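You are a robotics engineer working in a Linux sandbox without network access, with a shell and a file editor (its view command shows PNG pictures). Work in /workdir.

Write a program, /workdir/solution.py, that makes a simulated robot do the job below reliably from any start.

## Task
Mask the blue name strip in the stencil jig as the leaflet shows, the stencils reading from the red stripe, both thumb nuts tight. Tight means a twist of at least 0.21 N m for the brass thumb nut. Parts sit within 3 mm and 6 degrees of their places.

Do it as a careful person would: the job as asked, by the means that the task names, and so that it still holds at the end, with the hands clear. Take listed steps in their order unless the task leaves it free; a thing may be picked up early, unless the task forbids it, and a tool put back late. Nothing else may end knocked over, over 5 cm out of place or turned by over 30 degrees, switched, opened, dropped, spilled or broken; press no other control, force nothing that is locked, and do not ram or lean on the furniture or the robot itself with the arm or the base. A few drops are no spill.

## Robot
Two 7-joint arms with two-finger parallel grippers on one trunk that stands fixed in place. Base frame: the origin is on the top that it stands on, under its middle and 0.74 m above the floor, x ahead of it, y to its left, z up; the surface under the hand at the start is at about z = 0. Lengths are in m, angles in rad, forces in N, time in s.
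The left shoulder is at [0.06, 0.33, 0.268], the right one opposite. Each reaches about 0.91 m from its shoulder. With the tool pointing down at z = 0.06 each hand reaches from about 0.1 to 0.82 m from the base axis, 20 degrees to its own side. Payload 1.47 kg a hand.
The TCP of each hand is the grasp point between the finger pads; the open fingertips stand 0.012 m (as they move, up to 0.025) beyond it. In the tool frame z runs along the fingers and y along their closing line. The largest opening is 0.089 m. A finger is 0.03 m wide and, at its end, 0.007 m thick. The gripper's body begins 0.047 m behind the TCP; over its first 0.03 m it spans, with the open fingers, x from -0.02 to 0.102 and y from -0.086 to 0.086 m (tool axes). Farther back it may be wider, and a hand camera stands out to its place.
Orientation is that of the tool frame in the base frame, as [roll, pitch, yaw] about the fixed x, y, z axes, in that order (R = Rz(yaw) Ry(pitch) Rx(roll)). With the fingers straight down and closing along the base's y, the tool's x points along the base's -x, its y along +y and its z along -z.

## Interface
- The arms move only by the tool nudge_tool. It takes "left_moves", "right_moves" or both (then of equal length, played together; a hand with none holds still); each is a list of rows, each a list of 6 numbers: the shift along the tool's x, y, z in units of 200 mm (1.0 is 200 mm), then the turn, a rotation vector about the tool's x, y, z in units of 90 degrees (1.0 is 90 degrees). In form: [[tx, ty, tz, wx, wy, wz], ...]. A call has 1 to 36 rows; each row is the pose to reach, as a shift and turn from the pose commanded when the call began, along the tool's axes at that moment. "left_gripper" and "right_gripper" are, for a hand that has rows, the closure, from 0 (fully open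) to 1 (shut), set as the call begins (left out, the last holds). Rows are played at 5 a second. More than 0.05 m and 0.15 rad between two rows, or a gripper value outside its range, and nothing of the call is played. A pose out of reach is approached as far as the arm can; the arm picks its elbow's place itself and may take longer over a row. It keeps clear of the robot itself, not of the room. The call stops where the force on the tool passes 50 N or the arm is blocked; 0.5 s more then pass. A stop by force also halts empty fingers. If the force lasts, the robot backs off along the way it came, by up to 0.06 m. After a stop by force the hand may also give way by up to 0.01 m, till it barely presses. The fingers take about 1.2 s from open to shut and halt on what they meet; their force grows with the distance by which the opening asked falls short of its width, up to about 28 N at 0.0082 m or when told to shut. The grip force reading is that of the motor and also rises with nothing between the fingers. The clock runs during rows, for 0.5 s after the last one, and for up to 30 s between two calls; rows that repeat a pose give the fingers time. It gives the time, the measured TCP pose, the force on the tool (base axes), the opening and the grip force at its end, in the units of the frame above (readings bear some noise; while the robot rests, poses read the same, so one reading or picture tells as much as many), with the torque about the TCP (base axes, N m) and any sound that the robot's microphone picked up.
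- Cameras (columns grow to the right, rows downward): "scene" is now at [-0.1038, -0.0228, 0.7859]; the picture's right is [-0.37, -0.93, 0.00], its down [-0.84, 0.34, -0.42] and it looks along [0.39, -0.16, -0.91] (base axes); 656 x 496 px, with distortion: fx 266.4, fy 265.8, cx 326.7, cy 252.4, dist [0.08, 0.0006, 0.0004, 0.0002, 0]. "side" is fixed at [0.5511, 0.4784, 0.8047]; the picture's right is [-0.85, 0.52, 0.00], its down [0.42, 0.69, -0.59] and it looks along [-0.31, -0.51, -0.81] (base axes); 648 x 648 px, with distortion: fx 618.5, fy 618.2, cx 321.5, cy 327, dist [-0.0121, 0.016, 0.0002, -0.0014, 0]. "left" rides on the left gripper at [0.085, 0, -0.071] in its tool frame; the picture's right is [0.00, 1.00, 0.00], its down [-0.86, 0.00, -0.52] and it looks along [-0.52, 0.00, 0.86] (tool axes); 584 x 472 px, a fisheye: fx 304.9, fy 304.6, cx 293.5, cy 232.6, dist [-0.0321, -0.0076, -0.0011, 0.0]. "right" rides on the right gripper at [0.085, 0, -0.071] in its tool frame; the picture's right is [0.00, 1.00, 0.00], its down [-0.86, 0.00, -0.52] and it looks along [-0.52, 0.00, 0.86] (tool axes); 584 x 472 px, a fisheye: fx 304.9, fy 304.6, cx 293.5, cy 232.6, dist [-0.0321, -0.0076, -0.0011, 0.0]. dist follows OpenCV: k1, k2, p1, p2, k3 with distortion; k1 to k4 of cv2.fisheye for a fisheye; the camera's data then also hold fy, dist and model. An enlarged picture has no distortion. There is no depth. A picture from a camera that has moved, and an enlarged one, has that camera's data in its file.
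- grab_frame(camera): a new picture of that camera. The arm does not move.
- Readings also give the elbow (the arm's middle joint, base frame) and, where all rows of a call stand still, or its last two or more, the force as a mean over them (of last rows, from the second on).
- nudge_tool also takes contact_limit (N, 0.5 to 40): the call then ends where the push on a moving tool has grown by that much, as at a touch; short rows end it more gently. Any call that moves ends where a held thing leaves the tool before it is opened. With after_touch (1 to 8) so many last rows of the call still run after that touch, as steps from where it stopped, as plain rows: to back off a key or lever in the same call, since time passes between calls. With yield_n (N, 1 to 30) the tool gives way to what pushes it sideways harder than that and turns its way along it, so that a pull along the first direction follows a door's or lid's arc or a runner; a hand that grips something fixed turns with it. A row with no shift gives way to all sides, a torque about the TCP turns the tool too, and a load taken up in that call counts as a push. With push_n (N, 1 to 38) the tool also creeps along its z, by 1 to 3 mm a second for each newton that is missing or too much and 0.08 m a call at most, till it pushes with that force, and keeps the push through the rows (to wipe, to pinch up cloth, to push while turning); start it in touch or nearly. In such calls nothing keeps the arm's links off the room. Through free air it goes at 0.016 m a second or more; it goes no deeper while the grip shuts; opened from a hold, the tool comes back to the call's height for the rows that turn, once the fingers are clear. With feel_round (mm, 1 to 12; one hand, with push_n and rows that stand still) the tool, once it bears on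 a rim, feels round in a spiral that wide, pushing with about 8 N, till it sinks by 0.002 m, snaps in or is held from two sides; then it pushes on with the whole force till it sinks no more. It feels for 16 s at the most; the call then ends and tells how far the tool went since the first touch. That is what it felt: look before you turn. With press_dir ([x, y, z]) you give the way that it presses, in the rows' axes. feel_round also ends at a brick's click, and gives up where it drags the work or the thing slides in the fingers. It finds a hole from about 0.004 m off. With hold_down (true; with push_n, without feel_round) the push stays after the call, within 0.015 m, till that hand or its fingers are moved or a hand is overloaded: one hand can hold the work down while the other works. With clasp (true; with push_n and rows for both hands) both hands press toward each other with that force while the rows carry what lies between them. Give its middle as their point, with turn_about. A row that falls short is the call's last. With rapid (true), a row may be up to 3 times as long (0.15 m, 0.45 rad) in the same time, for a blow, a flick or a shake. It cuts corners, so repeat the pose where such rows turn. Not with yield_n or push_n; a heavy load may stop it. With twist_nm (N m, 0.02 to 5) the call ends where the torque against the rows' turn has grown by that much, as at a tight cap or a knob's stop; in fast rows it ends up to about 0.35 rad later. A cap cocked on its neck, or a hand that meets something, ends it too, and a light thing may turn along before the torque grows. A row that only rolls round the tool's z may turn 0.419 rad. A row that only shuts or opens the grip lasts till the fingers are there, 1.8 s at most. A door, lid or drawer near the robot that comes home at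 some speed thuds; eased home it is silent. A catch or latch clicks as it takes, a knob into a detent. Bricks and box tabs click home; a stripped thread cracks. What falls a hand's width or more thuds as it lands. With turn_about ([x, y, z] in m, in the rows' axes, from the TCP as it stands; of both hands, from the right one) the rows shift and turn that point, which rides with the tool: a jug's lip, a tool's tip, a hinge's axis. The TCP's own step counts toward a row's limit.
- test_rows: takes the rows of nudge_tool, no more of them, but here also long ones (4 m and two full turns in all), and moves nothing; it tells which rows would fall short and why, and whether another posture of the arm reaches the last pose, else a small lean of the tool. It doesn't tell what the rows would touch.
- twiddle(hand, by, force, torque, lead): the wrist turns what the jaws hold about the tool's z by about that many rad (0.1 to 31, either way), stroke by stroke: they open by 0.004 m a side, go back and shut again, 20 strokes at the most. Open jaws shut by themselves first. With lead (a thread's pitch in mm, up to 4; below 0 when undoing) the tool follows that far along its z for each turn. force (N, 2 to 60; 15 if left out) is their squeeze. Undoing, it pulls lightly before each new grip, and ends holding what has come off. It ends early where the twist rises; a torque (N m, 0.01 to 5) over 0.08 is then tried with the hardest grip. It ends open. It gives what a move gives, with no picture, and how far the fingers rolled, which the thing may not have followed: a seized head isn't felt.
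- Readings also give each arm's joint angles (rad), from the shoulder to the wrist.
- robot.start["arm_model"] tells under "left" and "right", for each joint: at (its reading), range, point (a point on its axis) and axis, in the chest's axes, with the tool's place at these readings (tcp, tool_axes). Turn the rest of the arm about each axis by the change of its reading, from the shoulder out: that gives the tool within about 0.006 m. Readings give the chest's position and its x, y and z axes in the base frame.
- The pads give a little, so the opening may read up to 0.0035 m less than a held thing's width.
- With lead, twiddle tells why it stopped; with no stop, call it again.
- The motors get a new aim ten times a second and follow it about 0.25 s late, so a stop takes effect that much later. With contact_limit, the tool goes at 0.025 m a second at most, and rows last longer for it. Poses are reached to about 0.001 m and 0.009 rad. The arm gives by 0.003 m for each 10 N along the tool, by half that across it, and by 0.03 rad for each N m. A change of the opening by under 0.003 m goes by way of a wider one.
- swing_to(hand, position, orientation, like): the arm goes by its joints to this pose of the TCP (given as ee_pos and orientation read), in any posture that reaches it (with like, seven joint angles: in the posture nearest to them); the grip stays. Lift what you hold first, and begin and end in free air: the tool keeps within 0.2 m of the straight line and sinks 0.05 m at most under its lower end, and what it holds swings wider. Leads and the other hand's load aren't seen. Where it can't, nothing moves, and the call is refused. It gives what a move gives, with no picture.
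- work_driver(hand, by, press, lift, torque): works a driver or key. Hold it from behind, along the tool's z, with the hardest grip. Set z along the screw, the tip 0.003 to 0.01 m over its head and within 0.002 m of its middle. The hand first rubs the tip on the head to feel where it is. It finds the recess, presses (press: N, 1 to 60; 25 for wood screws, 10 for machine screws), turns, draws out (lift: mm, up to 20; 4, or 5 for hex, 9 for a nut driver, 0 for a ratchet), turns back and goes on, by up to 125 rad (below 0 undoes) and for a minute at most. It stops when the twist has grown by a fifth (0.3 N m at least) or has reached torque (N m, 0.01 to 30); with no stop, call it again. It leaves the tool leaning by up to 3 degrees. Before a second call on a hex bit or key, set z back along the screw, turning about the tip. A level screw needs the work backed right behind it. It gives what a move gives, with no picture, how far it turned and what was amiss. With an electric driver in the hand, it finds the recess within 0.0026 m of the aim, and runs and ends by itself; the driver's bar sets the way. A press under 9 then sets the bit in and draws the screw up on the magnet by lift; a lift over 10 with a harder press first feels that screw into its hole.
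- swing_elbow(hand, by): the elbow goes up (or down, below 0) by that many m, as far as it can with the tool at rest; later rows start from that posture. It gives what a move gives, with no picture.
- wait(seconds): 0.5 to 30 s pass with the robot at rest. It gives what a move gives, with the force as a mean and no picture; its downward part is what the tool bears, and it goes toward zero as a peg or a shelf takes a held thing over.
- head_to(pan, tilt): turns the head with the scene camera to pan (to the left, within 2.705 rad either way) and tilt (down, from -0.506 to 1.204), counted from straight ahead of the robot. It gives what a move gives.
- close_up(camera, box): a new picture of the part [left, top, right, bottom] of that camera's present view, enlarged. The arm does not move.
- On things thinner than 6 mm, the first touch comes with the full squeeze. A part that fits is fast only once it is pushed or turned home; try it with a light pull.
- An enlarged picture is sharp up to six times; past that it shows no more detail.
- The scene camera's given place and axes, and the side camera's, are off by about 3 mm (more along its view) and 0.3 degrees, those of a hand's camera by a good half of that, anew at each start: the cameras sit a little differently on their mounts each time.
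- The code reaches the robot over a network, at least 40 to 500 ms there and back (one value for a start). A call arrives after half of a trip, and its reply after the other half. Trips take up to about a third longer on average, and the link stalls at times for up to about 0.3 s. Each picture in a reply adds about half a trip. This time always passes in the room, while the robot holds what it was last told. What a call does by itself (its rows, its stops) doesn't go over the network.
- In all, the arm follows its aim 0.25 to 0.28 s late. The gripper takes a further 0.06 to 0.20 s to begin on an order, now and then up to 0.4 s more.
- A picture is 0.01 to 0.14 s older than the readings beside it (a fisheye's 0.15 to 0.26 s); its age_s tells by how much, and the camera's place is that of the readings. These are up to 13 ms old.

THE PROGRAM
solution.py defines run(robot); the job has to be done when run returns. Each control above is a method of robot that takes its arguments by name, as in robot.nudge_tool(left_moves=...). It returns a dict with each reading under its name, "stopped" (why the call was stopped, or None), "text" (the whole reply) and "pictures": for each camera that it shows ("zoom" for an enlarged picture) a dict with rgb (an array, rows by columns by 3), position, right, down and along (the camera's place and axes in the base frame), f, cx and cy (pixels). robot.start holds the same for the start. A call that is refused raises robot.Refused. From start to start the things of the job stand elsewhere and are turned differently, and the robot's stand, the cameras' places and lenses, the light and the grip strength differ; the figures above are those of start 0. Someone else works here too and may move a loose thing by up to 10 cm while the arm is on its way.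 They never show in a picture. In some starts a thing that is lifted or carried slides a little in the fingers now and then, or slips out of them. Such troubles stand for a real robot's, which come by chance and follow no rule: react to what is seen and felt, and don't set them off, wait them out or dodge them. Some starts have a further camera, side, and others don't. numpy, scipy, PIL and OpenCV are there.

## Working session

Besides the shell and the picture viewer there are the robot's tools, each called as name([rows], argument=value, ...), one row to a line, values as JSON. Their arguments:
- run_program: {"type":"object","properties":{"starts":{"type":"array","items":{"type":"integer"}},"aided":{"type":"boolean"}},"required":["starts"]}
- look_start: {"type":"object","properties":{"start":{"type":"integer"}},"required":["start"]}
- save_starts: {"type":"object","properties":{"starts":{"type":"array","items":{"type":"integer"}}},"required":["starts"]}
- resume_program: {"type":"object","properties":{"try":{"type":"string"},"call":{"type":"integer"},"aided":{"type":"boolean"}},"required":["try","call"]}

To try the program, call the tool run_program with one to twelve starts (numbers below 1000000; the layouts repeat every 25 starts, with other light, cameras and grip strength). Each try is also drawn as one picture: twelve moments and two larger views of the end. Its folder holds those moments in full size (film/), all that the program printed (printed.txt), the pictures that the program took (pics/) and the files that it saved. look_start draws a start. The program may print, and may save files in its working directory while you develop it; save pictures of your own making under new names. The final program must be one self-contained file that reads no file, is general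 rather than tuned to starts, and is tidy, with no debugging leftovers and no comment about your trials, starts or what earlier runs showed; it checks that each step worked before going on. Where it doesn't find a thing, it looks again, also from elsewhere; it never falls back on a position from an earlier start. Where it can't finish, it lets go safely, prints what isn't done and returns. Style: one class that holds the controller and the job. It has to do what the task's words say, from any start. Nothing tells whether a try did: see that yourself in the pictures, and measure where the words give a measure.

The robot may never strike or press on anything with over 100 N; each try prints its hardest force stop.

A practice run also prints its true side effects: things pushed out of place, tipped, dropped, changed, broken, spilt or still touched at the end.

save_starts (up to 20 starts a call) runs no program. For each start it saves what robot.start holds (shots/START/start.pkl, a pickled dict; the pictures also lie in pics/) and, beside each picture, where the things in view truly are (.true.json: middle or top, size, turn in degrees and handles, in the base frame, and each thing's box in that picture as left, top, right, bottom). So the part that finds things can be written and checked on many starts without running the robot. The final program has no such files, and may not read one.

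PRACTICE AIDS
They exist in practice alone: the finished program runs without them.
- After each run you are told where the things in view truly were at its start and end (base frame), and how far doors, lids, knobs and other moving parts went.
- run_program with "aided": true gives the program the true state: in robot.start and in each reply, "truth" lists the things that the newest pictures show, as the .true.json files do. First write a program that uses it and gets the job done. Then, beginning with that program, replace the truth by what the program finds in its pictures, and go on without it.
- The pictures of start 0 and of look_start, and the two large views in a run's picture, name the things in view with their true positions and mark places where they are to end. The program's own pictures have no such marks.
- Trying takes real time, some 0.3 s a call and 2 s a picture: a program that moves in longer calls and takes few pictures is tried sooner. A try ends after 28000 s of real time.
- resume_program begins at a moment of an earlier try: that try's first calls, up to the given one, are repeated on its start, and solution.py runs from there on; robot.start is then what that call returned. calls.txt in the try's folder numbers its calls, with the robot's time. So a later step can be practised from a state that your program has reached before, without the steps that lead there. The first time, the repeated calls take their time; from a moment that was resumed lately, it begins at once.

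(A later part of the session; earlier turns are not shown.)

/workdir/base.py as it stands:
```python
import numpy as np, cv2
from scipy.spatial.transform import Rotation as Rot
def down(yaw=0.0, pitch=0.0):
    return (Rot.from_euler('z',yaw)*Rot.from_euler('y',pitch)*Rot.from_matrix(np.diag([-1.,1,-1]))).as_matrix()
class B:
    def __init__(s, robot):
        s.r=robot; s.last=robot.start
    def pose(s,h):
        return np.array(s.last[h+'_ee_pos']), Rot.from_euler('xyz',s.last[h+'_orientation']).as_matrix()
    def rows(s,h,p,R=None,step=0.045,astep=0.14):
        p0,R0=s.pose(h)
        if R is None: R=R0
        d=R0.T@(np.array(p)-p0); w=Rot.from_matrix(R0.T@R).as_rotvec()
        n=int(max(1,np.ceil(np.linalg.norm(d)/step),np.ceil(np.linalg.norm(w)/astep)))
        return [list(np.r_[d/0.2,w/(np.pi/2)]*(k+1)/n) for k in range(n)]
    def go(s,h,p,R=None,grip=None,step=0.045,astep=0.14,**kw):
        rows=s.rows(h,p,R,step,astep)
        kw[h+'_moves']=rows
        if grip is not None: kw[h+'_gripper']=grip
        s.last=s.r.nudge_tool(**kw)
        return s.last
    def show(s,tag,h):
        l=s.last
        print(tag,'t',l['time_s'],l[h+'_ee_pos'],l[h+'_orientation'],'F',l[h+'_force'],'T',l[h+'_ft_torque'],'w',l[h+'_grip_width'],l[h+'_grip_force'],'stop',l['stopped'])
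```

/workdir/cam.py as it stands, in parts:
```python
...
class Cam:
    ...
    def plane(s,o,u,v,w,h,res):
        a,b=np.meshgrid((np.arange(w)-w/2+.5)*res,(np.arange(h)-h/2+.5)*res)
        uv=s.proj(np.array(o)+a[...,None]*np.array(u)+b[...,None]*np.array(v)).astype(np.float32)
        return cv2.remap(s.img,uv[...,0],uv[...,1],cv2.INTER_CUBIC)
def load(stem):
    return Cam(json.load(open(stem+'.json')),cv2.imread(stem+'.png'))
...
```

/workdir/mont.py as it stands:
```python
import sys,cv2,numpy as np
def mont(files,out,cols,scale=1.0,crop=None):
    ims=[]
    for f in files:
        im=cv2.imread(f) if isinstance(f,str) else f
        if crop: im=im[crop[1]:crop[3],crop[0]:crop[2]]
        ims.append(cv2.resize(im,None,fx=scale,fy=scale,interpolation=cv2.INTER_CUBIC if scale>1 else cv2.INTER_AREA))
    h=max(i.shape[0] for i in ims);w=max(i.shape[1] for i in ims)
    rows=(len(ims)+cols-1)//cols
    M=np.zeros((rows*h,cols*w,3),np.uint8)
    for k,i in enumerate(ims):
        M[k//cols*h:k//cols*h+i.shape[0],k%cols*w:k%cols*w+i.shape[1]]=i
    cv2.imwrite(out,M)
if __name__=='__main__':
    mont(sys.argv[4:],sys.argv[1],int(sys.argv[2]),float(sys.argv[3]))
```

View /workdir/v/a.png

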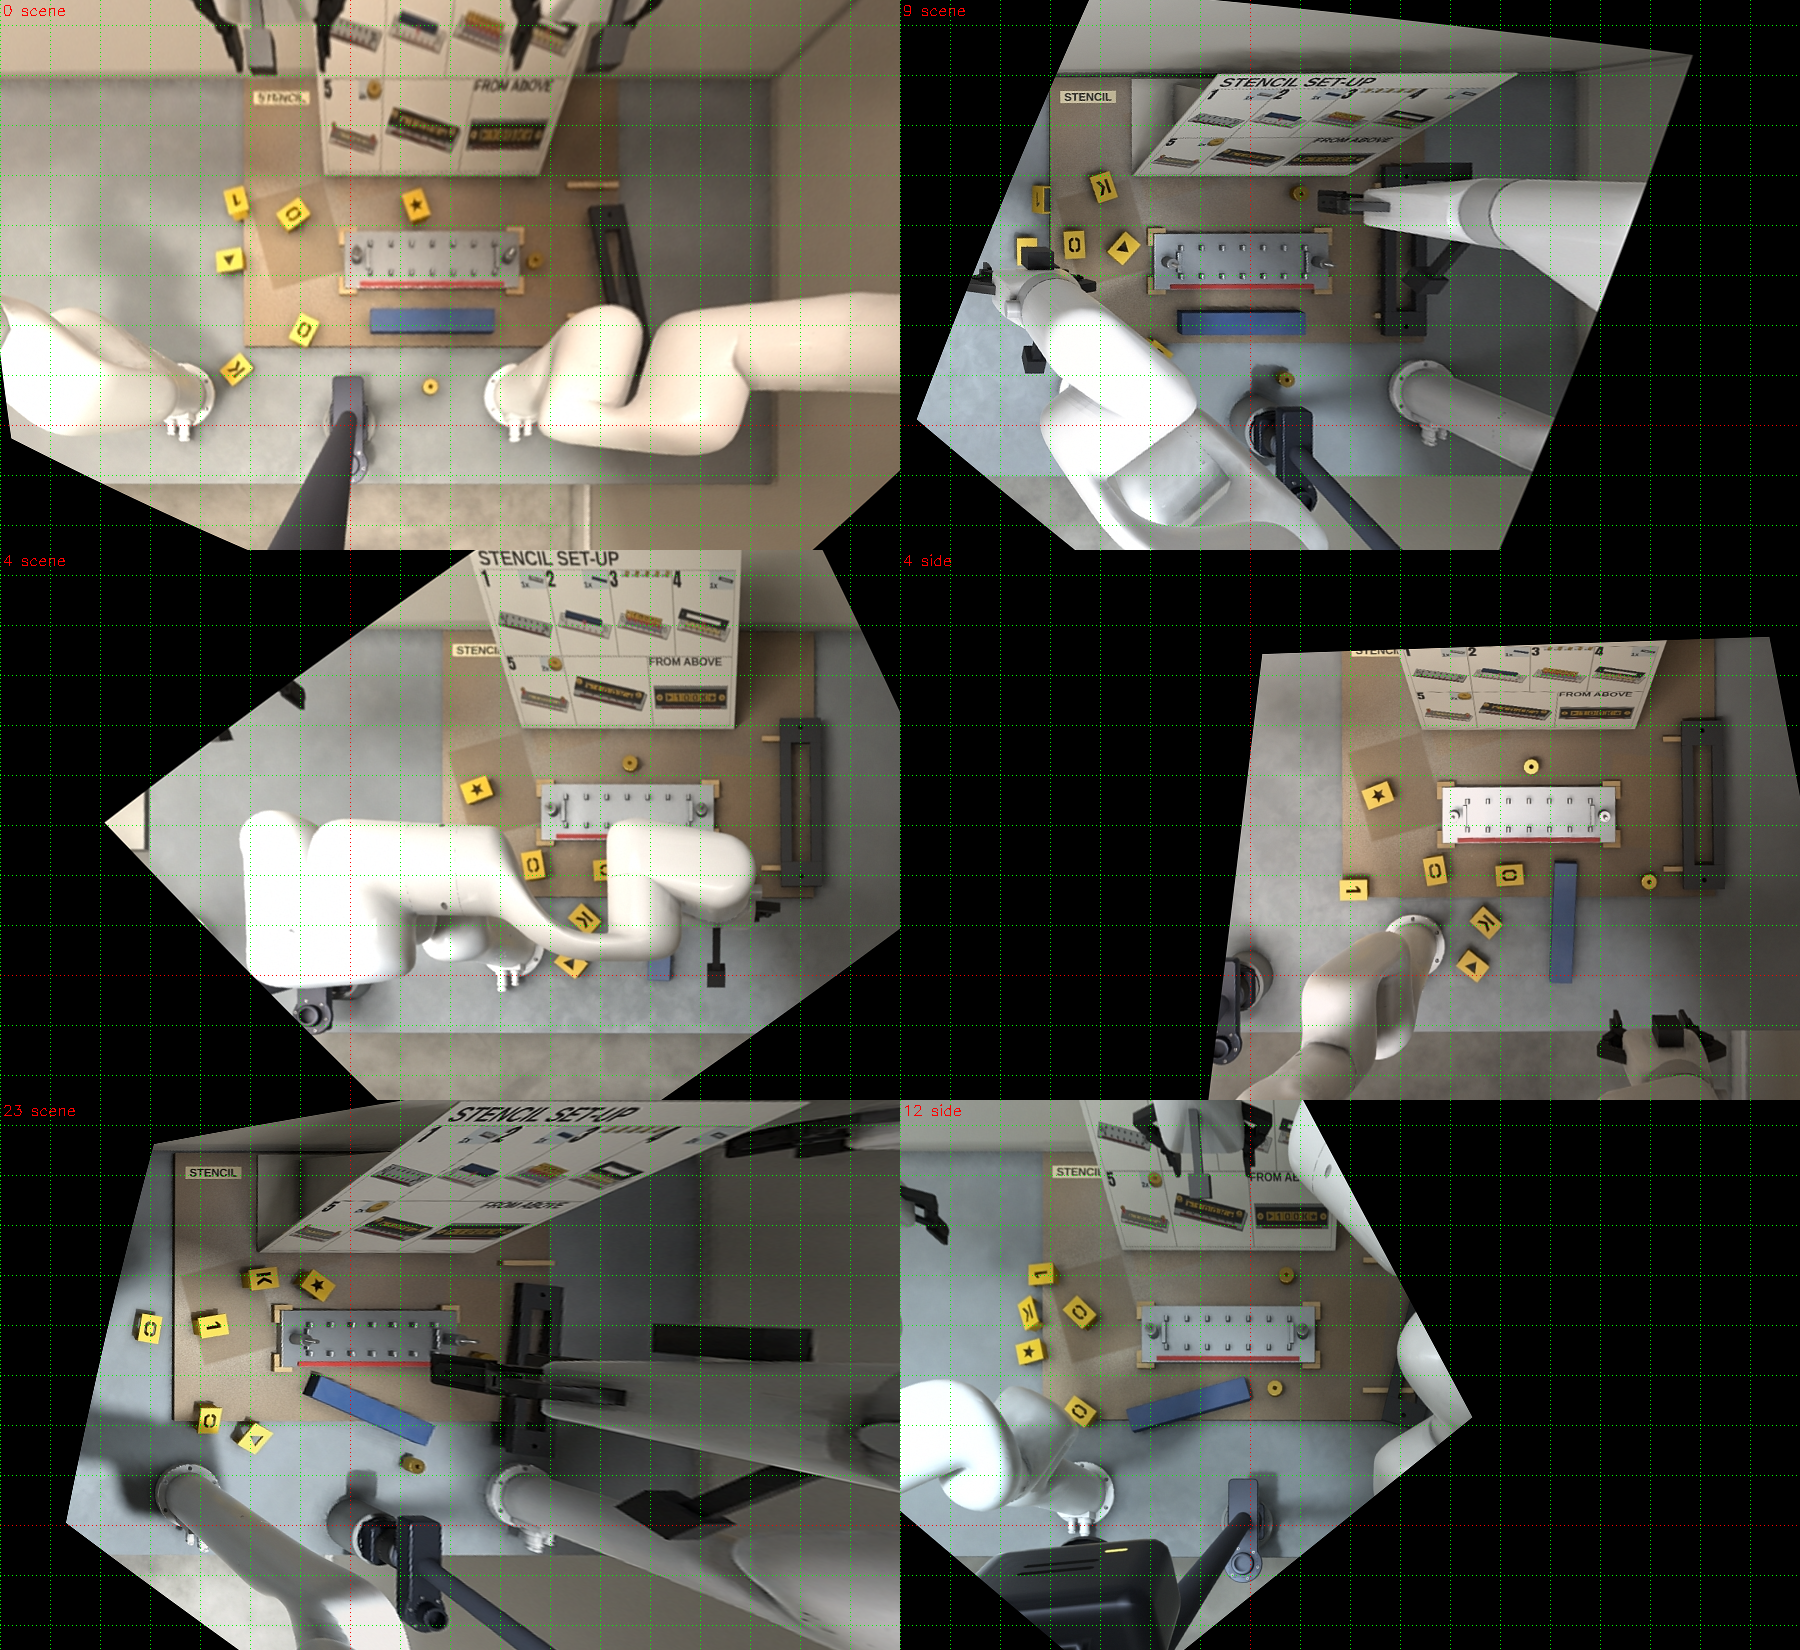

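```bash
cd /workdir; cat >> base.py <<'E'
def skew(a): return np.array([[0,-a[2],a[1]],[a[2],0,-a[0]],[-a[1],a[0],0.]])
class Kin:
    def __init__(s,start,h):
        m=start['arm_model'][h]; s.at=np.array(m['at']); s.lim=np.array(m['range'])
        s.pt=np.array(m['point'])+start['chest position']; s.ax=np.array(m['axis']); s.ax/=np.linalg.norm(s.ax,axis=1)[:,None]
        s.p=np.array(m['tcp'])+start['chest position']; s.R=Rot.from_matrix(np.array(m['tool_axes']).T).as_matrix()
    def fk(s,q):
        R=np.eye(3);t=np.zeros(3);P=[];A=[]
        for i in range(7):
            P.append(R@s.pt[i]+t);A.append(R@s.ax[i])
            Ri=Rot.from_rotvec(s.ax[i]*(q[i]-s.at[i])).as_matrix()
            t=t+R@(s.pt[i]-Ri@s.pt[i]);R=R@Ri
        return R@s.p+t,R@s.R,np.array(P),np.array(A)
    def ik(s,p,R,q):
        q=np.array(q,float)
        for _ in range(200):
            p0,R0,P,A=s.fk(q); e=np.r_[p-p0,0.3*Rot.from_matrix(R@R0.T).as_rotvec()]
            if np.linalg.norm(e)<1e-5: return q
            J=np.vstack([np.cross(A,p0-P).T,0.3*A.T]); d=J.T@np.linalg.solve(J@J.T+1e-4*np.eye(6),e)
            q=np.clip(q+d*min(1,0.3/np.abs(d).max()),s.lim[:,0],s.lim[:,1])
        return None
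E
python3 - <<'E'
import pickle
from base import *
np.set_printoptions(precision=4,suppress=True,linewidth=150)
for n in (0,4,23):
  st=pickle.load(open(f'shots/{n}/start.pkl','rb'))
  for h in('left','right'):
    k=Kin(st,h); p,R,P,A=k.fk(np.zeros(7)); print(n,h,p,R.ravel()); 
    if n==0: print(np.c_[P,A])
    print(k.lim[:,0],k.lim[:,1]) if n!=0 else 0
E
cat base.py > solution.py; cat >> solution.py <<'E'
def run(robot):
    np.set_printoptions(precision=4,suppress=True,linewidth=150)
    b=B(robot); K={h:Kin(robot.start,h) for h in('left','right')}
    def swing(h,p,R,seed):
        q=K[h].ik(np.array(p),R,seed); t0=b.last['time_s']; q0=np.array(b.last[h+'_joint angles'])
        try:
            b.last=robot.swing_to(hand=h,position=list(p),orientation=list(Rot.from_matrix(R).as_euler('xyz')),like=list(q))
        except robot.Refused as e:
            print('refused',p,e); return
        qq=np.array(b.last[h+'_joint angles'])
        print('swing',p,'want',q,'got',qq,'dt %.1f'%(b.last['time_s']-t0),'dq %.2f'%abs(qq-q0).max(),'err',b.pose(h)[0]-p,Rot.from_matrix(b.pose(h)[1]@R.T).as_rotvec(),'fk',K[h].fk(qq)[0]-b.pose(h)[0])
    def go(h,p,R=None,**k):
        b.go(h,p,R,**k); print('  go',p,np.array(b.last[h+'_joint angles']),b.last['time_s'],'err',b.pose(h)[0]-p,b.last['stopped'],b.last[h+'_force'],b.last[h+'_grip_width'])
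    swing('right',[0.40,-0.33,0.25],down(0),[0,0,0,1.5,0,1.5,-3]); print(b.last['text'])
    swing('left',[0.40,0.40,0.25],down(0),[0,0,0,1.5,0,1.5,-3])
    swing('right',[0.30,-0.05,0.25],down(np.pi/2),[0.8,0,0,1.5,0,1.5,-3])
    go('right',[0.30,-0.05,0.15]); go('right',[0.30,-0.3,0.15]); go('right',[0.2,0.0,0.15]);go('right',[0.30,-0.05,0.25])
    swing('right',[0.30,-0.05,0.25],down(-np.pi/2),[0.8,0,0,1.5,0,1.5,0])
    swing('right',[0.32,-0.05,0.30],down(0),[0.8,0,0,1.5,0,1.5,-2.5])
    # left camera looks at right gripper from the side
    swing('left',[0.32,0.33,0.25],down(-np.pi/2,-1.0),[0,0,0,1.5,0,1.5,-1.5])
    robot.grab_frame(camera='left')
    go('right',[0.32,-0.05,0.20]); robot.grab_frame(camera='left')
    go('right',[0.32,-0.05,0.20],down(-np.pi/2)); robot.grab_frame(camera='left')
    go('right',[0.32,-0.05,0.20],grip=1.0);go('right',[0.32,-0.05,0.20]);go('right',[0.32,-0.05,0.20]); robot.grab_frame(camera='left'); robot.grab_frame(camera='right')
    swing('left',[0.40,0.40,0.25],down(0),[0,0,0,1.5,0,1.5,-3])
    go('right',[0.25,0.02,0.15],down(0))
    go('right',[0.30,0.07,0.15],down(0))
    for g in (1,0.8,0.65,0.5,0.4,0.25,0.1,0):
        go('right',[0.30,0.07,0.045],down(0),grip=g)
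        b.last=robot.wait(seconds=1)
        robot.grab_frame(camera='right')
        w=b.last['right_grip_width']
        b.go('right',[0.30,0.07,0.01],step=0.002,contact_limit=3); print('touch',g,w,b.pose('right')[0],b.last['right_force'],b.last['stopped'],b.last['time_s'])
        b.last=robot.wait(seconds=0.5); print('   ',b.pose('right')[0],b.last['right_force'])
    print(b.last['text'])
    go('right',[0.30,0.07,0.15],down(0))
E
```

```text
0 left [-0.041   0.3298  1.1503] [-1.     -0.      0.      0.     -1.     -0.0001  0.     -0.0001  1.    ]
[[ 0.0601  0.3299  0.268   0.      0.     -1.    ]
 [ 0.0601  0.3299  0.268  -0.0001  1.      0.    ]
 [ 0.0601  0.3299  0.561   0.0001 -0.     -1.    ]
 [ 0.1126  0.3299  0.561  -0.      1.      0.    ]
 [ 0.035   0.3299  0.9035  0.0001 -0.     -1.    ]
 [ 0.035   0.3299  0.9035 -0.      1.      0.0001]
 [-0.041   0.3298  1.0005 -0.      0.0001 -1.    ]]
0 right [-0.0409 -0.3302  1.1503] [-1.      0.0001 -0.0001 -0.0001 -1.     -0.0001 -0.0001 -0.0001  1.    ]
[[ 0.0601 -0.3301  0.268   0.      0.      1.    ]
 [ 0.0601 -0.3301  0.268   0.      1.      0.    ]
 [ 0.0601 -0.3301  0.561  -0.     -0.      1.    ]
 [ 0.1126 -0.3301  0.561   0.0001  1.     -0.    ]
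 [ 0.0351 -0.3301  0.9035 -0.0001  0.      1.    ]
 [ 0.0351 -0.3301  0.9035 -0.0001  1.     -0.    ]
 [-0.0409 -0.3301  1.0005 -0.0001 -0.0001  1.    ]]
4 left [-0.0411  0.3301  1.1504] [-1.     -0.      0.0001  0.     -1.     -0.      0.0001 -0.      1.    ]
[-3.0543 -2.0246 -3.0543 -0.0524 -3.0543 -1.6581 -3.0543] [3.0543 2.0595 3.0543 3.1591 3.0543 3.1067 3.0543]
4 right [-0.041  -0.3299  1.1504] [-1.     -0.0001  0.0001  0.0001 -1.     -0.      0.0001 -0.      1.    ]
[-3.0543 -2.0246 -3.0543 -0.0524 -3.0543 -1.6581 -3.0543] [3.0543 2.0595 3.0543 3.1591 3.0543 3.1067 3.0543]
23 left [-0.0412  0.3301  1.1503] [-1.      0.0001 -0.0001 -0.0001 -1.     -0.     -0.0001 -0.      1.    ]
[-3.0543 -2.0246 -3.0543 -0.0524 -3.0543 -1.6581 -3.0543] [3.0543 2.0595 3.0543 3.1591 3.0543 3.1067 3.0543]
23 right [-0.0413 -0.3299  1.1503] [-1.      0.      0.     -0.     -1.      0.0001  0.      0.0001  1.    ]
[-3.0543 -2.0246 -3.0543 -0.0524 -3.0543 -1.6581 -3.0543] [3.0543 2.0595 3.0543 3.1591 3.0543 3.1067 3.0543]
```

run_program(starts=[0], aided=true)

```text
start 0: the program crashed; ended at 19 s after 9 calls; force stops 0; side effects: none; picture: runs/006_start0/film.png
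truly, at the start (base frame, m): blue name strip middle [0.202, -0.16, 0.019], turned -90.0 degrees; arrow stencil middle [0.319, 0.231, 0.015], turned -176.0 degrees; one stencil middle [0.434, 0.219, 0.015], turned 106.0 degrees; zero stencil middle [0.405, 0.108, 0.019], turned 36.0 degrees; zero stencil middle [0.182, 0.087, 0.019], turned -117.0 degrees; letter stencil middle [0.108, 0.22, 0.01], turned 41.0 degrees; star stencil middle [0.423, -0.128, 0.019], turned -71.0 degrees; black clamp frame middle [0.262, -0.531, 0.019], turned -168.0 degrees; brass thumb nut middle [0.319, -0.36, 0.018], turned 97.0 degrees; brass thumb nut middle [0.076, -0.158, 0.009], turned -121.0 degrees; stencil leaflet middle [0.586, -0.16, 0.142], turned -90.0 degrees; stencil jig middle [0.322, -0.16, 0.036], turned -90.0 degrees; stencil work board middle [0.422, -0.16, 0.009], turned -90.0 degrees
truly, at the end (base frame, m): blue name strip middle [0.202, -0.16, 0.019], turned -90.0 degrees; arrow stencil middle [0.319, 0.231, 0.015], turned -176.0 degrees; one stencil middle [0.434, 0.219, 0.015], turned 106.0 degrees; zero stencil middle [0.405, 0.108, 0.019], turned 36.0 degrees; zero stencil middle [0.182, 0.087, 0.019], turned -117.0 degrees; letter stencil middle [0.108, 0.22, 0.01], turned 41.0 degrees; star stencil middle [0.423, -0.128, 0.019], turned -71.0 degrees; black clamp frame middle [0.262, -0.531, 0.019], turned -168.0 degrees; brass thumb nut middle [0.319, -0.36, 0.018], turned 97.0 degrees; brass thumb nut middle [0.076, -0.158, 0.009], turned -121.0 degrees; stencil jig middle [0.322, -0.16, 0.036], turned -90.0 degrees; stencil work board middle [0.422, -0.16, 0.009], turned -90.0 degrees; stencil leaflet middle [0.586, -0.16, 0.142], turned -90.0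 degrees
468, -0.201, 2.416, -0.094, 1.189, -3.06]
right_elbow: [-0.0205, -0.3602, 0.5551]
chest position: [0.0001, -0.0001, 0.268]
chest axes: [[1.0, 0.0, 0.0], [0.0, 1.0, 0.0], [0.0, 0.0, 1.0]]
head pan, tilt: [-0.384, 1.134]
swing [0.4, 0.4, 0.25] want [ 0.5194 -0.5411 -0.6119  2.3836 -0.3192  1.2316 -3.0543] got [ 0.518 -0.538 -0.616  2.381 -0.312  1.234 -3.061] dt 1.5 dq 0.60 err [-0.0002  0.001  -0.0006] [-0.0056  0.004   0.0006] fk [-0.0002 -0.0005  0.0002]
swing [0.3, -0.05, 0.25] want [ 2.3984 -1.117  -1.039   2.247  -0.8904  1.652  -3.0543] got [ 2.391 -1.105 -1.04   2.248 -0.883  1.644 -3.06 ] dt 3.6 dq 2.16 err [0.0001 0.     0.0001] [-0.001  -0.0006 -0.0022] fk [-0.0001 -0.0003 -0.0002]
  go [0.3, -0.05, 0.15] [ 2.374 -1.166 -1.26   2.424 -1.077  1.461 -3.016] 8.5 err [ 0.0004 -0.0016 -0.001 ] None [0.8, 0.2, -0.1] 0.0887
  go [0.3, -0.3, 0.15] [ 2.159 -2.026 -0.981  2.66  -1.264  2.234 -3.065] 10.0 err [-0.0009  0.1005  0.0004] None [-0.6, -0.6, 0.2] 0.0887
  go [0.2, 0.0, 0.15] [ 2.806 -1.524 -1.196  2.424 -1.251  1.784 -2.578] 11.7 err [-0.0013  0.0022 -0.0024] None [1.2, 0.0, -0.3] 0.0887
  go [0.3, -0.05, 0.25] [ 2.644 -1.485 -0.949  2.208 -1.098  1.997 -2.869] 13.2 err [ 0.0009 -0.0023  0.0012] None [0.1, -0.9, 0.3] 0.0887
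swing [0.3, -0.05, 0.25] want [ 0.8707 -0.3542 -0.0069  2.3316 -0.0026  1.1643 -0.7058] got [ 0.867 -0.358 -0.007  2.335  0.     1.161 -0.709] dt 3.4 dq 2.16 err [ 0.0003 -0.0003 -0.0003] [ 0.003  -0.0006  0.0002] fk [ 0.0002 -0.0004  0.0005]
swing [0.32, -0.05, 0.3] want [ 0.8028 -0.3281  0.0173  2.1657  0.0058  1.3041 -2.3241] got [ 0.81  -0.33   0.009  2.168  0.005  1.304 -2.328] dt 2.7 dq 1.62 err [ 0.     -0.0002 -0.0001] [0.0016 0.     0.0046] fk [-0.0001 -0.0006 -0.0002]
Traceback (most recent call last):
  File "solution.py", line 66, in run
    swing('left',[0.32,0.33,0.25],down(-np.pi/2,-1.0),[0,0,0,1.5,0,1.5,-1.5])
    ~~~~~^^^^^^^^^^^^^^^^^^^^^^^^^^^^^^^^^^^^^^^^^^^^^^^^^^^^^^^^^^^^^^^^^^^^
  File "solution.py", line 52, in swing
    b.last=robot.swing_to(hand=h,position=list(p),orientation=list(Rot.from_matrix(R).as_euler('xyz')),like=list(q))
                                                                                                            ~~~~^^^
TypeError: 'NoneType' object is not iterable
```

```bash
cd /workdir; cat >> base.py <<'E'
    def best(s,p,R):
        out=[];sg=np.sign(s.ax[0,2]); hd=np.arctan2(p[1]-s.pt[0,1],p[0]-s.pt[0,0])*sg
        for q7 in(-2.5,0,2.5):
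            q=s.ik(np.array(p),R,[hd,0,0,2.2,0,1.0,q7])
            if q is not None: out.append((abs(q[2])+abs(q[4])+0.1*abs(q[6]),q))
        return min(out,key=lambda t:t[0])[1]
E
cat > helpers.py <<'E'
def run(robot):
    np.set_printoptions(precision=4,suppress=True,linewidth=150)
    b=B(robot); K={h:Kin(robot.start,h) for h in('left','right')}
    def swing(h,p,R):
        q=K[h].best(np.array(p),R)
        try:
            b.last=robot.swing_to(hand=h,position=list(p),orientation=list(Rot.from_matrix(R).as_euler('xyz')),like=list(q))
        except robot.Refused as e:
            print('refused',p,e); return
        print('swing',p,np.array(b.last[h+'_joint angles']),b.last['time_s'],b.last['stopped'])
    def go(h,p,R=None,**k):
        b.go(h,p,R,**k); print('  go',np.array(p),b.last['time_s'],'err',b.pose(h)[0]-p,b.last['stopped'],b.last[h+'_force'],b.last[h+'_ft_torque'],b.last[h+'_grip_width'],b.last[h+'_grip_force'])
    def wait(h,t=1):
        b.last=robot.wait(seconds=t); print('  wait',b.pose(h)[0],b.last[h+'_orientation'],b.last[h+'_force'],b.last[h+'_ft_torque'],b.last[h+'_grip_width'],b.last[h+'_grip_force'])
    def grip(h,g):
        b.last=robot.nudge_tool(**{h+'_moves':[[0]*6]*2,h+'_gripper':g}); print('  grip',g,b.last['time_s'],b.last[h+'_grip_width'],b.last[h+'_grip_force'],b.last[h+'_force'])
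    shot=lambda c:robot.grab_frame(camera=c)
E
cat base.py helpers.py > solution.py; cat >> solution.py <<'E'
    swing('left',[0.40,0.40,0.25],down(0.8))
    swing('right',[0.32,-0.05,0.30],down(0))
    swing('left',[0.32,0.33,0.25],down(-np.pi/2,-0.9))
    shot('left')
    go('right',[0.32,-0.05,0.20]); shot('left')
    go('right',[0.32,-0.05,0.20],down(-np.pi/2)); shot('left')
    grip('right',1); wait('right'); shot('left')
    swing('left',[0.40,0.40,0.25],down(0.8))
    go('right',[0.25,0.02,0.15],down(0))
    go('right',[0.30,0.09,0.15],down(0))
    for g in (1,0.8,0.65,0.5,0.4,0.25,0.1,0):
        b.go('right',[0.30,0.09,0.045],down(0)); grip('right',g); wait('right',0.5)
        shot('right')
        w=b.last['right_grip_width']
        b.go('right',[0.30,0.09,0.01],step=0.001,contact_limit=3); print('touch',g,w,b.pose('right')[0],b.last['right_force'],b.last['stopped'],b.last['time_s'])
        wait('right',0.5)
    print(b.last['text'])
    go('right',[0.30,0.07,0.15],down(0))
    # strip
    swing('right',[0.202,-0.16,0.12],down(-np.pi/2)); shot('right')
    go('right',[0.202,-0.16,0.041]); grip('right',1); wait('right'); shot('right')
    go('right',[0.202,-0.16,0.09]); wait('right'); shot('right')
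    go('right',[0.322,-0.16,0.09]); shot('right')
    go('right',[0.322,-0.16,0.066]); go('right',[0.322,-0.16,0.066]); shot('right')
    go('right',[0.322,-0.16,0.04],step=0.002,contact_limit=8); print(b.last['text']); wait('right'); shot('right')
    grip('right',0.3); go('right',[0.322,-0.16,0.15]); shot('right')
E
```

```text
(no output)
```

run_program(starts=[0], aided=true)

```text
start 0: the program crashed; ended at 66 s after 43 calls; force stops 0; side effects: none; picture: runs/007_start0/film.png
truly, at the start (base frame, m): blue name strip middle [0.202, -0.16, 0.019], turned -90.0 degrees; arrow stencil middle [0.319, 0.231, 0.015], turned -176.0 degrees; one stencil middle [0.434, 0.219, 0.015], turned 106.0 degrees; zero stencil middle [0.405, 0.108, 0.019], turned 36.0 degrees; zero stencil middle [0.182, 0.087, 0.019], turned -117.0 degrees; letter stencil middle [0.108, 0.22, 0.01], turned 41.0 degrees; star stencil middle [0.423, -0.128, 0.019], turned -71.0 degrees; black clamp frame middle [0.262, -0.531, 0.019], turned -168.0 degrees; brass thumb nut middle [0.319, -0.36, 0.018], turned 97.0 degrees; brass thumb nut middle [0.076, -0.158, 0.009], turned -121.0 degrees; stencil leaflet middle [0.586, -0.16, 0.142], turned -90.0 degrees; stencil jig middle [0.322, -0.16, 0.036], turned -90.0 degrees; stencil work board middle [0.422, -0.16, 0.009], turned -90.0 degrees
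truly, at the end (base frame, m): blue name strip middle [0.202, -0.16, 0.019], turned -90.0 degrees; arrow stencil middle [0.319, 0.231, 0.015], turned -176.0 degrees; one stencil middle [0.434, 0.219, 0.015], turned 106.0 degrees; zero stencil middle [0.405, 0.108, 0.019], turned 36.0 degrees; zero stencil middle [0.182, 0.087, 0.019], turned -117.0 degrees; letter stencil middle [0.108, 0.22, 0.01], turned 41.0 degrees; star stencil middle [0.423, -0.128, 0.019], turned -71.0 degrees; black clamp frame middle [0.262, -0.531, 0.019], turned -168.0 degrees; brass thumb nut middle [0.319, -0.36, 0.018], turned 97.0 degrees; brass thumb nut middle [0.076, -0.158, 0.009], turned -121.0 degrees; stencil jig middle [0.322, -0.16, 0.036], turned -90.0 degrees; stencil work board middle [0.422, -0.16, 0.009], turned -90.0 degrees; stencil leaflet middle [0.586, -0.16, 0.142], turned -90.0 degrees
.2991 0.0885 0.0335] [3.136, -0.001, 3.136] [-0.3, -0.2, -0.6] [-0.02, -0.01, 0.02] 0.0 20.5
  grip 0.8 38.3 0.018 0.0 [-0.2, -1.1, 0.5]
  wait [0.3002 0.0901 0.0449] [-3.14, -0.004, -3.138] [0.5, -1.1, -0.9] [0.0, -0.01, -0.05] 0.018 0.0
touch 0.8 0.018 [0.3003 0.0902 0.0343] [0.8, 0.2, 0.5] stopped in row 13 (right hand): the force on the tool changed by as much as was asked; the commanded pose now lies on the row's line, as far along as the tool got 43.2
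  wait [0.3003 0.0902 0.0344] [-3.14, -0.004, -3.138] [0.0, -0.3, 0.0] [-0.02, 0.0, -0.01] 0.018 0.1
  grip 0.65 46.9 0.0309 0.0 [0.3, 0.4, -0.4]
  wait [0.3005 0.0906 0.044 ] [3.14, 0.007, 3.137] [0.4, 1.1, -0.1] [0.01, -0.02, 0.02] 0.0309 0.0
touch 0.65 0.0309 [0.3    0.0894 0.034 ] [-0.2, 0.2, 0.4] stopped in row 15 (right hand): the force on the tool changed by as much as was asked; the commanded pose now lies on the row's line, as far along as the tool got 52.0
  wait [0.3    0.0894 0.0341] [3.14, 0.007, 3.137] [0.4, 0.6, 0.6] [-0.01, -0.04, -0.01] 0.0309 0.1
  grip 0.5 55.7 0.0441 0.0 [0.3, 0.3, -0.2]
  wait [0.3001 0.0896 0.0449] [-3.14, -0.004, -3.138] [0.2, -0.7, -1.2] [0.0, 0.0, 0.01] 0.0441 0.0
touch 0.5 0.0441 [0.3004 0.0907 0.0326] [1.1, -0.7, 1.3] stopped in row 16 (right hand): the force on the tool changed by as much as was asked; the commanded pose now lies on the row's line, as far along as the tool got 61.0
  wait [0.3004 0.0908 0.0326] [-3.14, -0.004, -3.138] [0.1, 0.5, 0.2] [0.03, 0.0, 0.03] 0.0441 0.1
  grip 0.4 64.5 0.053 0.1 [-0.1, 1.2, -0.6]
  wait [0.2998 0.0896 0.0463] [3.14, -0.002, 3.136] [-0.1, 0.1, 0.3] [-0.02, 0.0, -0.04] 0.053 0.0
Traceback (most recent call last):
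  File "solution.py", line 83, in run
    b.go('right',[0.30,0.09,0.01],step=0.001,contact_limit=3); print('touch',g,w,b.pose('right')[0],b.last['right_force'],b.last['stopped'],b.last['time_s'])
    ~~~~^^^^^^^^^^^^^^^^^^^^^^^^^^^^^^^^^^^^^^^^^^^^^^^^^^^^^
  File "solution.py", line 20, in go
    s.last=s.r.nudge_tool(**kw)
           ~~~~~~~~~~~~~~^^^^^^
Refused: the rows must be a list of 1 to 36 entries
```

```bash
cd /workdir; d=$(ls -d runs/* | tail -1); grep -v '^left_\|^chest\|^head\|elbow' $d/printed.txt | cut -c1-220; ls $d/pics/*.png | xargs -n1 basename | tr '\n' ' '
```

```text
swing [0.4, 0.4, 0.25] [-0.169 -0.433 -0.033  2.396 -0.01   1.18  -2.536] 1.8 None
swing [0.32, -0.05, 0.3] [ 0.813 -0.326  0.009  2.166  0.     1.306 -2.318] 3.6 None
swing [0.32, 0.33, 0.25] [-0.358 -0.44  -0.262  2.545  0.614  1.588  0.829] 8.3 None
  go [ 0.32 -0.05  0.2 ] 10.0 err [ 0.0015 -0.0013 -0.0001] None [0.1, 0.8, 0.2] [-0.02, 0.04, 0.02] 0.0887 0.1
  go [ 0.32 -0.05  0.2 ] 13.4 err [-0.0015  0.0005  0.0002] None [-0.1, -0.3, 0.0] [0.01, 0.03, 0.0] 0.0887 0.1
  grip 1 16.1 0.0 20.5 [0.5, 0.4, -0.5]
  wait [ 0.3184 -0.0495  0.2001] [-3.14, 0.002, 1.571] [0.6, -0.2, 0.5] [0.0, 0.0, 0.0] 0.0 19.9
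swing [0.4, 0.4, 0.25] [-0.161 -0.429 -0.037  2.391 -0.016  1.183 -2.531] 22.8 None
  go [0.25 0.02 0.15] 25.9 err [ 0.      0.0015 -0.0005] None [-0.1, -0.6, 0.1] [0.01, -0.04, -0.03] 0.0 19.8
  go [0.3  0.09 0.15] 27.0 err [ 0.0016  0.0004 -0.0003] None [0.3, -0.7, 0.3] [-0.03, 0.0, -0.01] 0.0 20.4
  grip 1 29.5 0.0 20.7 [0.0, 0.0, -0.6]
  wait [0.2972 0.0912 0.0456] [3.14, 0.002, 3.142] [-0.5, 0.0, -0.1] [0.04, 0.02, -0.01] 0.0 20.3
touch 1 0.0 [0.299  0.0885 0.0335] [0.5, 0.1, -0.2] stopped in row 15 (right hand): the force on the tool changed by as much as was asked; the commanded pose now lies on the row's line, as far along as the tool got 34.7
  wait [0.2991 0.0885 0.0335] [3.136, -0.001, 3.136] [-0.3, -0.2, -0.6] [-0.02, -0.01, 0.02] 0.0 20.5
  grip 0.8 38.3 0.018 0.0 [-0.2, -1.1, 0.5]
  wait [0.3002 0.0901 0.0449] [-3.14, -0.004, -3.138] [0.5, -1.1, -0.9] [0.0, -0.01, -0.05] 0.018 0.0
touch 0.8 0.018 [0.3003 0.0902 0.0343] [0.8, 0.2, 0.5] stopped in row 13 (right hand): the force on the tool changed by as much as was asked; the commanded pose now lies on the row's line, as far along as the tool got 43
  wait [0.3003 0.0902 0.0344] [-3.14, -0.004, -3.138] [0.0, -0.3, 0.0] [-0.02, 0.0, -0.01] 0.018 0.1
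  grip 0.65 46.9 0.0309 0.0 [0.3, 0.4, -0.4]
  wait [0.3005 0.0906 0.044 ] [3.14, 0.007, 3.137] [0.4, 1.1, -0.1] [0.01, -0.02, 0.02] 0.0309 0.0
touch 0.65 0.0309 [0.3    0.0894 0.034 ] [-0.2, 0.2, 0.4] stopped in row 15 (right hand): the force on the tool changed by as much as was asked; the commanded pose now lies on the row's line, as far along as the tool got
  wait [0.3    0.0894 0.0341] [3.14, 0.007, 3.137] [0.4, 0.6, 0.6] [-0.01, -0.04, -0.01] 0.0309 0.1
  grip 0.5 55.7 0.0441 0.0 [0.3, 0.3, -0.2]
  wait [0.3001 0.0896 0.0449] [-3.14, -0.004, -3.138] [0.2, -0.7, -1.2] [0.0, 0.0, 0.01] 0.0441 0.0
touch 0.5 0.0441 [0.3004 0.0907 0.0326] [1.1, -0.7, 1.3] stopped in row 16 (right hand): the force on the tool changed by as much as was asked; the commanded pose now lies on the row's line, as far along as the tool got 
  wait [0.3004 0.0908 0.0326] [-3.14, -0.004, -3.138] [0.1, 0.5, 0.2] [0.03, 0.0, 0.03] 0.0441 0.1
  grip 0.4 64.5 0.053 0.1 [-0.1, 1.2, -0.6]
  wait [0.2998 0.0896 0.0463] [3.14, -0.002, 3.136] [-0.1, 0.1, 0.3] [-0.02, 0.0, -0.04] 0.053 0.0
Traceback (most recent call last):
  File "solution.py", line 83, in run
    b.go('right',[0.30,0.09,0.01],step=0.001,contact_limit=3); print('touch',g,w,b.pose('right')[0],b.last['right_force'],b.last['stopped'],b.last['time_s'])
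    ~~~~^^^^^^^^^^^^^^^^^^^^^^^^^^^^^^^^^^^^^^^^^^^^^^^^^^^^^
  File "solution.py", line 20, in go
    s.last=s.r.nudge_tool(**kw)
           ~~~~~~~~~~~~~~^^^^^^
Refused: the rows must be a list of 1 to 36 entries
000_left.png 000_right.png 000_scene.png 000_side.png 005_left.png 007_left.png 010_left.png 013_left.png 022_right.png 029_right.png 037_right.png 044_right.png 052_right.png 
```

```bash
cd /workdir; python3 - <<'E'
from cam import *
from mont import mont
ims=[]
for n,zc in ((5,0.3),(7,0.2),(10,0.2),(13,0.2)):
    C=load(f'runs/007_start0/pics/{n:03d}_left')
    im=C.plane([0.32,-0.05,zc+0.1],[-1,0,0],[0,0,-1],600,640,0.0005)
    for k in range(-7,8): im[::4,300+k*40]=(0,255,0) if k else (0,0,255)
    for k in range(-12,3): im[520+k*40,::4]=(0,255,0) if k else (0,0,255)
    ims.append(im)
mont(ims[1:],'v/a.png',3)
E
cat base.py helpers.py > solution.py; cat >> solution.py <<'E'
    swing('left',[0.40,0.40,0.25],down(0.8))
    swing('right',[0.202,-0.16,0.12],down(-np.pi/2)); shot('right')
    go('right',[0.202,-0.16,0.043]);go('right',[0.202,-0.16,0.043]); grip('right',1); wait('right'); shot('right')
    go('right',[0.202,-0.16,0.09]); wait('right',2); shot('right')
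    go('right',[0.322,-0.16,0.09]); shot('right')
    for k in range(5): go('right',[0.322,-0.16,0.068]); print(b.last['right_orientation'])
    shot('right')
    go('right',[0.322,-0.16,0.04],step=0.002,contact_limit=8); wait('right'); shot('right'); print(b.last['truth'])
    grip('right',0.3); go('right',[0.322,-0.16,0.15]); shot('right')
    # star
    a=np.radians(-71)
    swing('right',[0.423,-0.128,0.12],down(a)); grip('right',0.2); shot('right')
E
```

```text
(no output)
```

View /workdir/v/a.png

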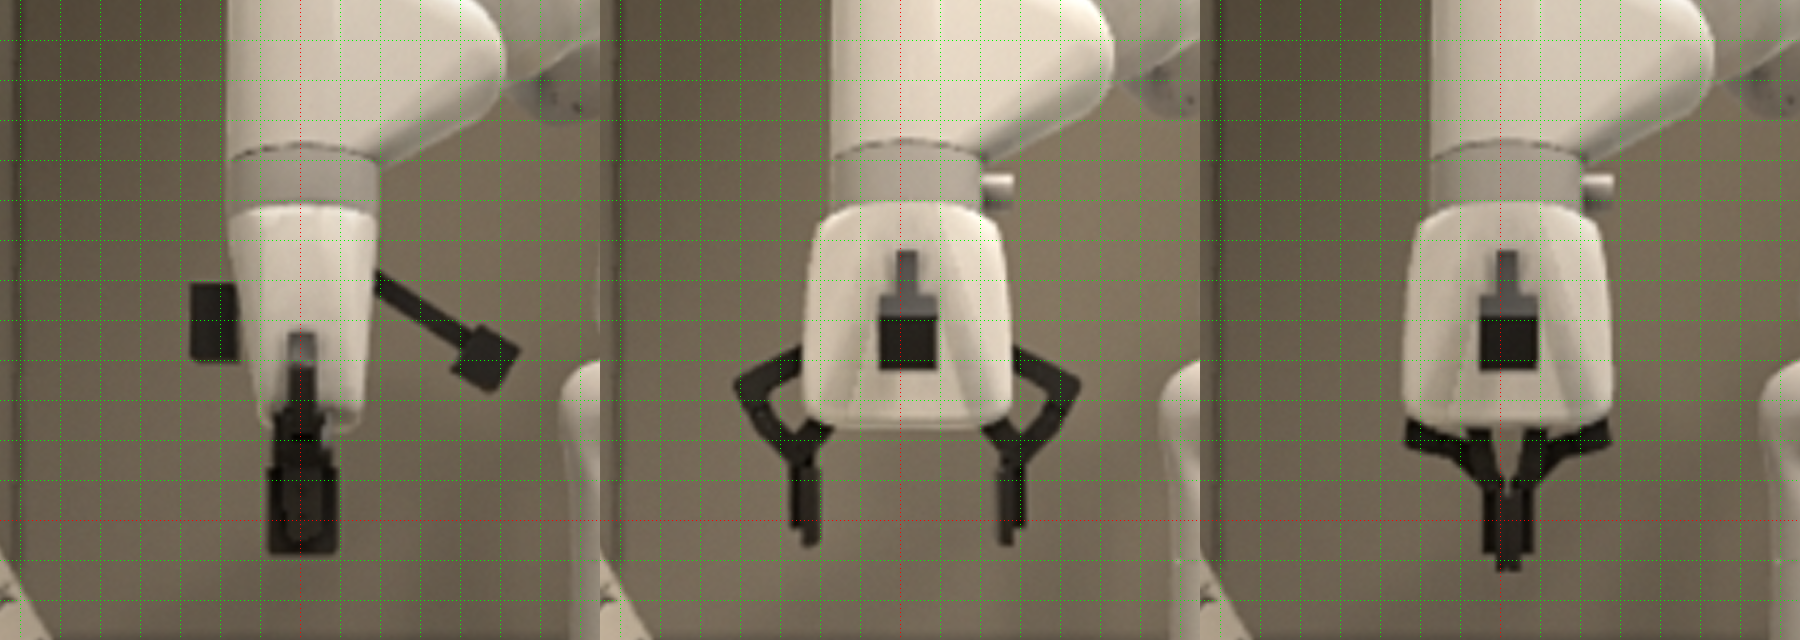

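```bash
cd /workdir; python3 - <<'E'
s=open('base.py').read()
s=s.replace("s.r=robot; s.last=robot.start","s.r=robot; s.last=robot.start; s.cmd={h:s.pose(h) for h in('left','right')}")
s=s.replace("""        p0,R0=s.pose(h)
        if R is None: R=R0""","""        p0,R0=s.cmd[h]
        if R is None: R=R0""")
s=s.replace("""        s.last=s.r.nudge_tool(**kw)
""","""        s.last=s.r.nudge_tool(**kw)
        p0,R0=s.cmd[h]; p=np.array(p,float); R=R0 if R is None else R
        if s.last['stopped']:
            d=p-p0; p=p0+d*np.dot(s.pose(h)[0]-p0,d)/max(d@d,1e-12)
        s.cmd[h]=(p,R)
""")
open('base.py','w').write(s)
s=open('helpers.py').read()
s=s.replace("        print('swing'","        b.cmd[h]=(np.array(p,float),R)\n        print('swing'")
s+='''    def fine(h,p,R,n=4,gain=0.8):
        p=np.array(p); b.go(h,p,R)
        for k in range(n+1):
            pm,Rm=b.pose(h); e=p-pm; w=Rot.from_matrix(R@Rm.T).as_rotvec(); print('   fine',np.round(e*1000,1),np.round(w*1000))
            if k<n: b.go(h,b.cmd[h][0]+gain*e,Rot.from_rotvec(gain*w).as_matrix()@b.cmd[h][1])
    def dz(h,z,**k): go(h,b.cmd[h][0]+[0,0,z],**k)
    def tr(name): print([ (t['centre'],t['yaw'],t['tilt']) for t in b.last['truth'] if name in t['name']])
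'''
open('helpers.py','w').write(s)
E
cat base.py helpers.py > solution.py; cat >> solution.py <<'E'
    swing('left',[0.40,0.40,0.25],down(0.8))
    h='right'; J=np.array([0.372,-0.11,0]); R=down(-np.pi/2)
    swing(h,[0.252,-0.11,0.12],R); shot(h)
    fine(h,[0.252,-0.11,0.043],R); grip(h,1); wait(h); shot(h)
    dz(h,0.05); wait(h,2); shot(h)
    go(h,J+[0,0,0.09]); shot(h)
    fine(h,J+[0,0,0.068],R); shot(h)
    dz(h,-0.025,step=0.002,contact_limit=8); wait(h); b.last['truth']=shot(h)['truth']; tr('strip')
    grip(h,0.3); dz(h,0.08); shot(h)
    a=np.radians(4)
    swing(h,[0.47,0.032,0.10],down(a)); grip(h,0.2); shot(h)
    fine(h,[0.47,0.032,0.042],down(a),2); grip(h,1); wait(h); shot(h); dz(h,0.06); wait(h,2); shot(h)
    swing(h,J+[0,-0.06,0.11],R); shot(h)
    fine(h,J+[0,-0.06,0.075],R); shot(h)
    dz(h,-0.03,step=0.002,contact_limit=8); wait(h); b.last['truth']=shot(h)['truth']; tr('letter')
    grip(h,0.25); dz(h,0.08); shot(h)
    swing(h,[0.392,-0.425,0.13],down(np.pi)); grip(h,0); shot(h)
    fine(h,[0.392,-0.425,0.0335],down(np.pi),2); grip(h,1); wait(h); shot(h); dz(h,0.08); wait(h,2); shot(h)
    go(h,J+[0,-0.1,0.11],down(-np.pi*0.75));go(h,J+[0,0,0.11],R); shot(h)
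    fine(h,J+[0,0,0.084],R); shot(h)
    dz(h,-0.035,step=0.002,contact_limit=10); wait(h); b.last['truth']=shot(h)['truth']; tr('frame')
    grip(h,0); dz(h,0.08); shot(h)
    swing(h,[0.238,-0.27,0.12],R); grip(h,0.4); shot(h)
    fine(h,[0.238,-0.27,0.040],R,2); grip(h,1); wait(h); shot(h); dz(h,0.08); wait(h,2); shot(h)
    go(h,J+[0,-0.146,0.12]); shot(h)
    fine(h,J+[0,-0.146,0.099],R); shot(h)
    dz(h,-0.02,step=0.001,contact_limit=5); wait(h); b.last['truth']=shot(h)['truth']; tr('nut'); print(b.last['text'])
E
```

```text
(no output)
```

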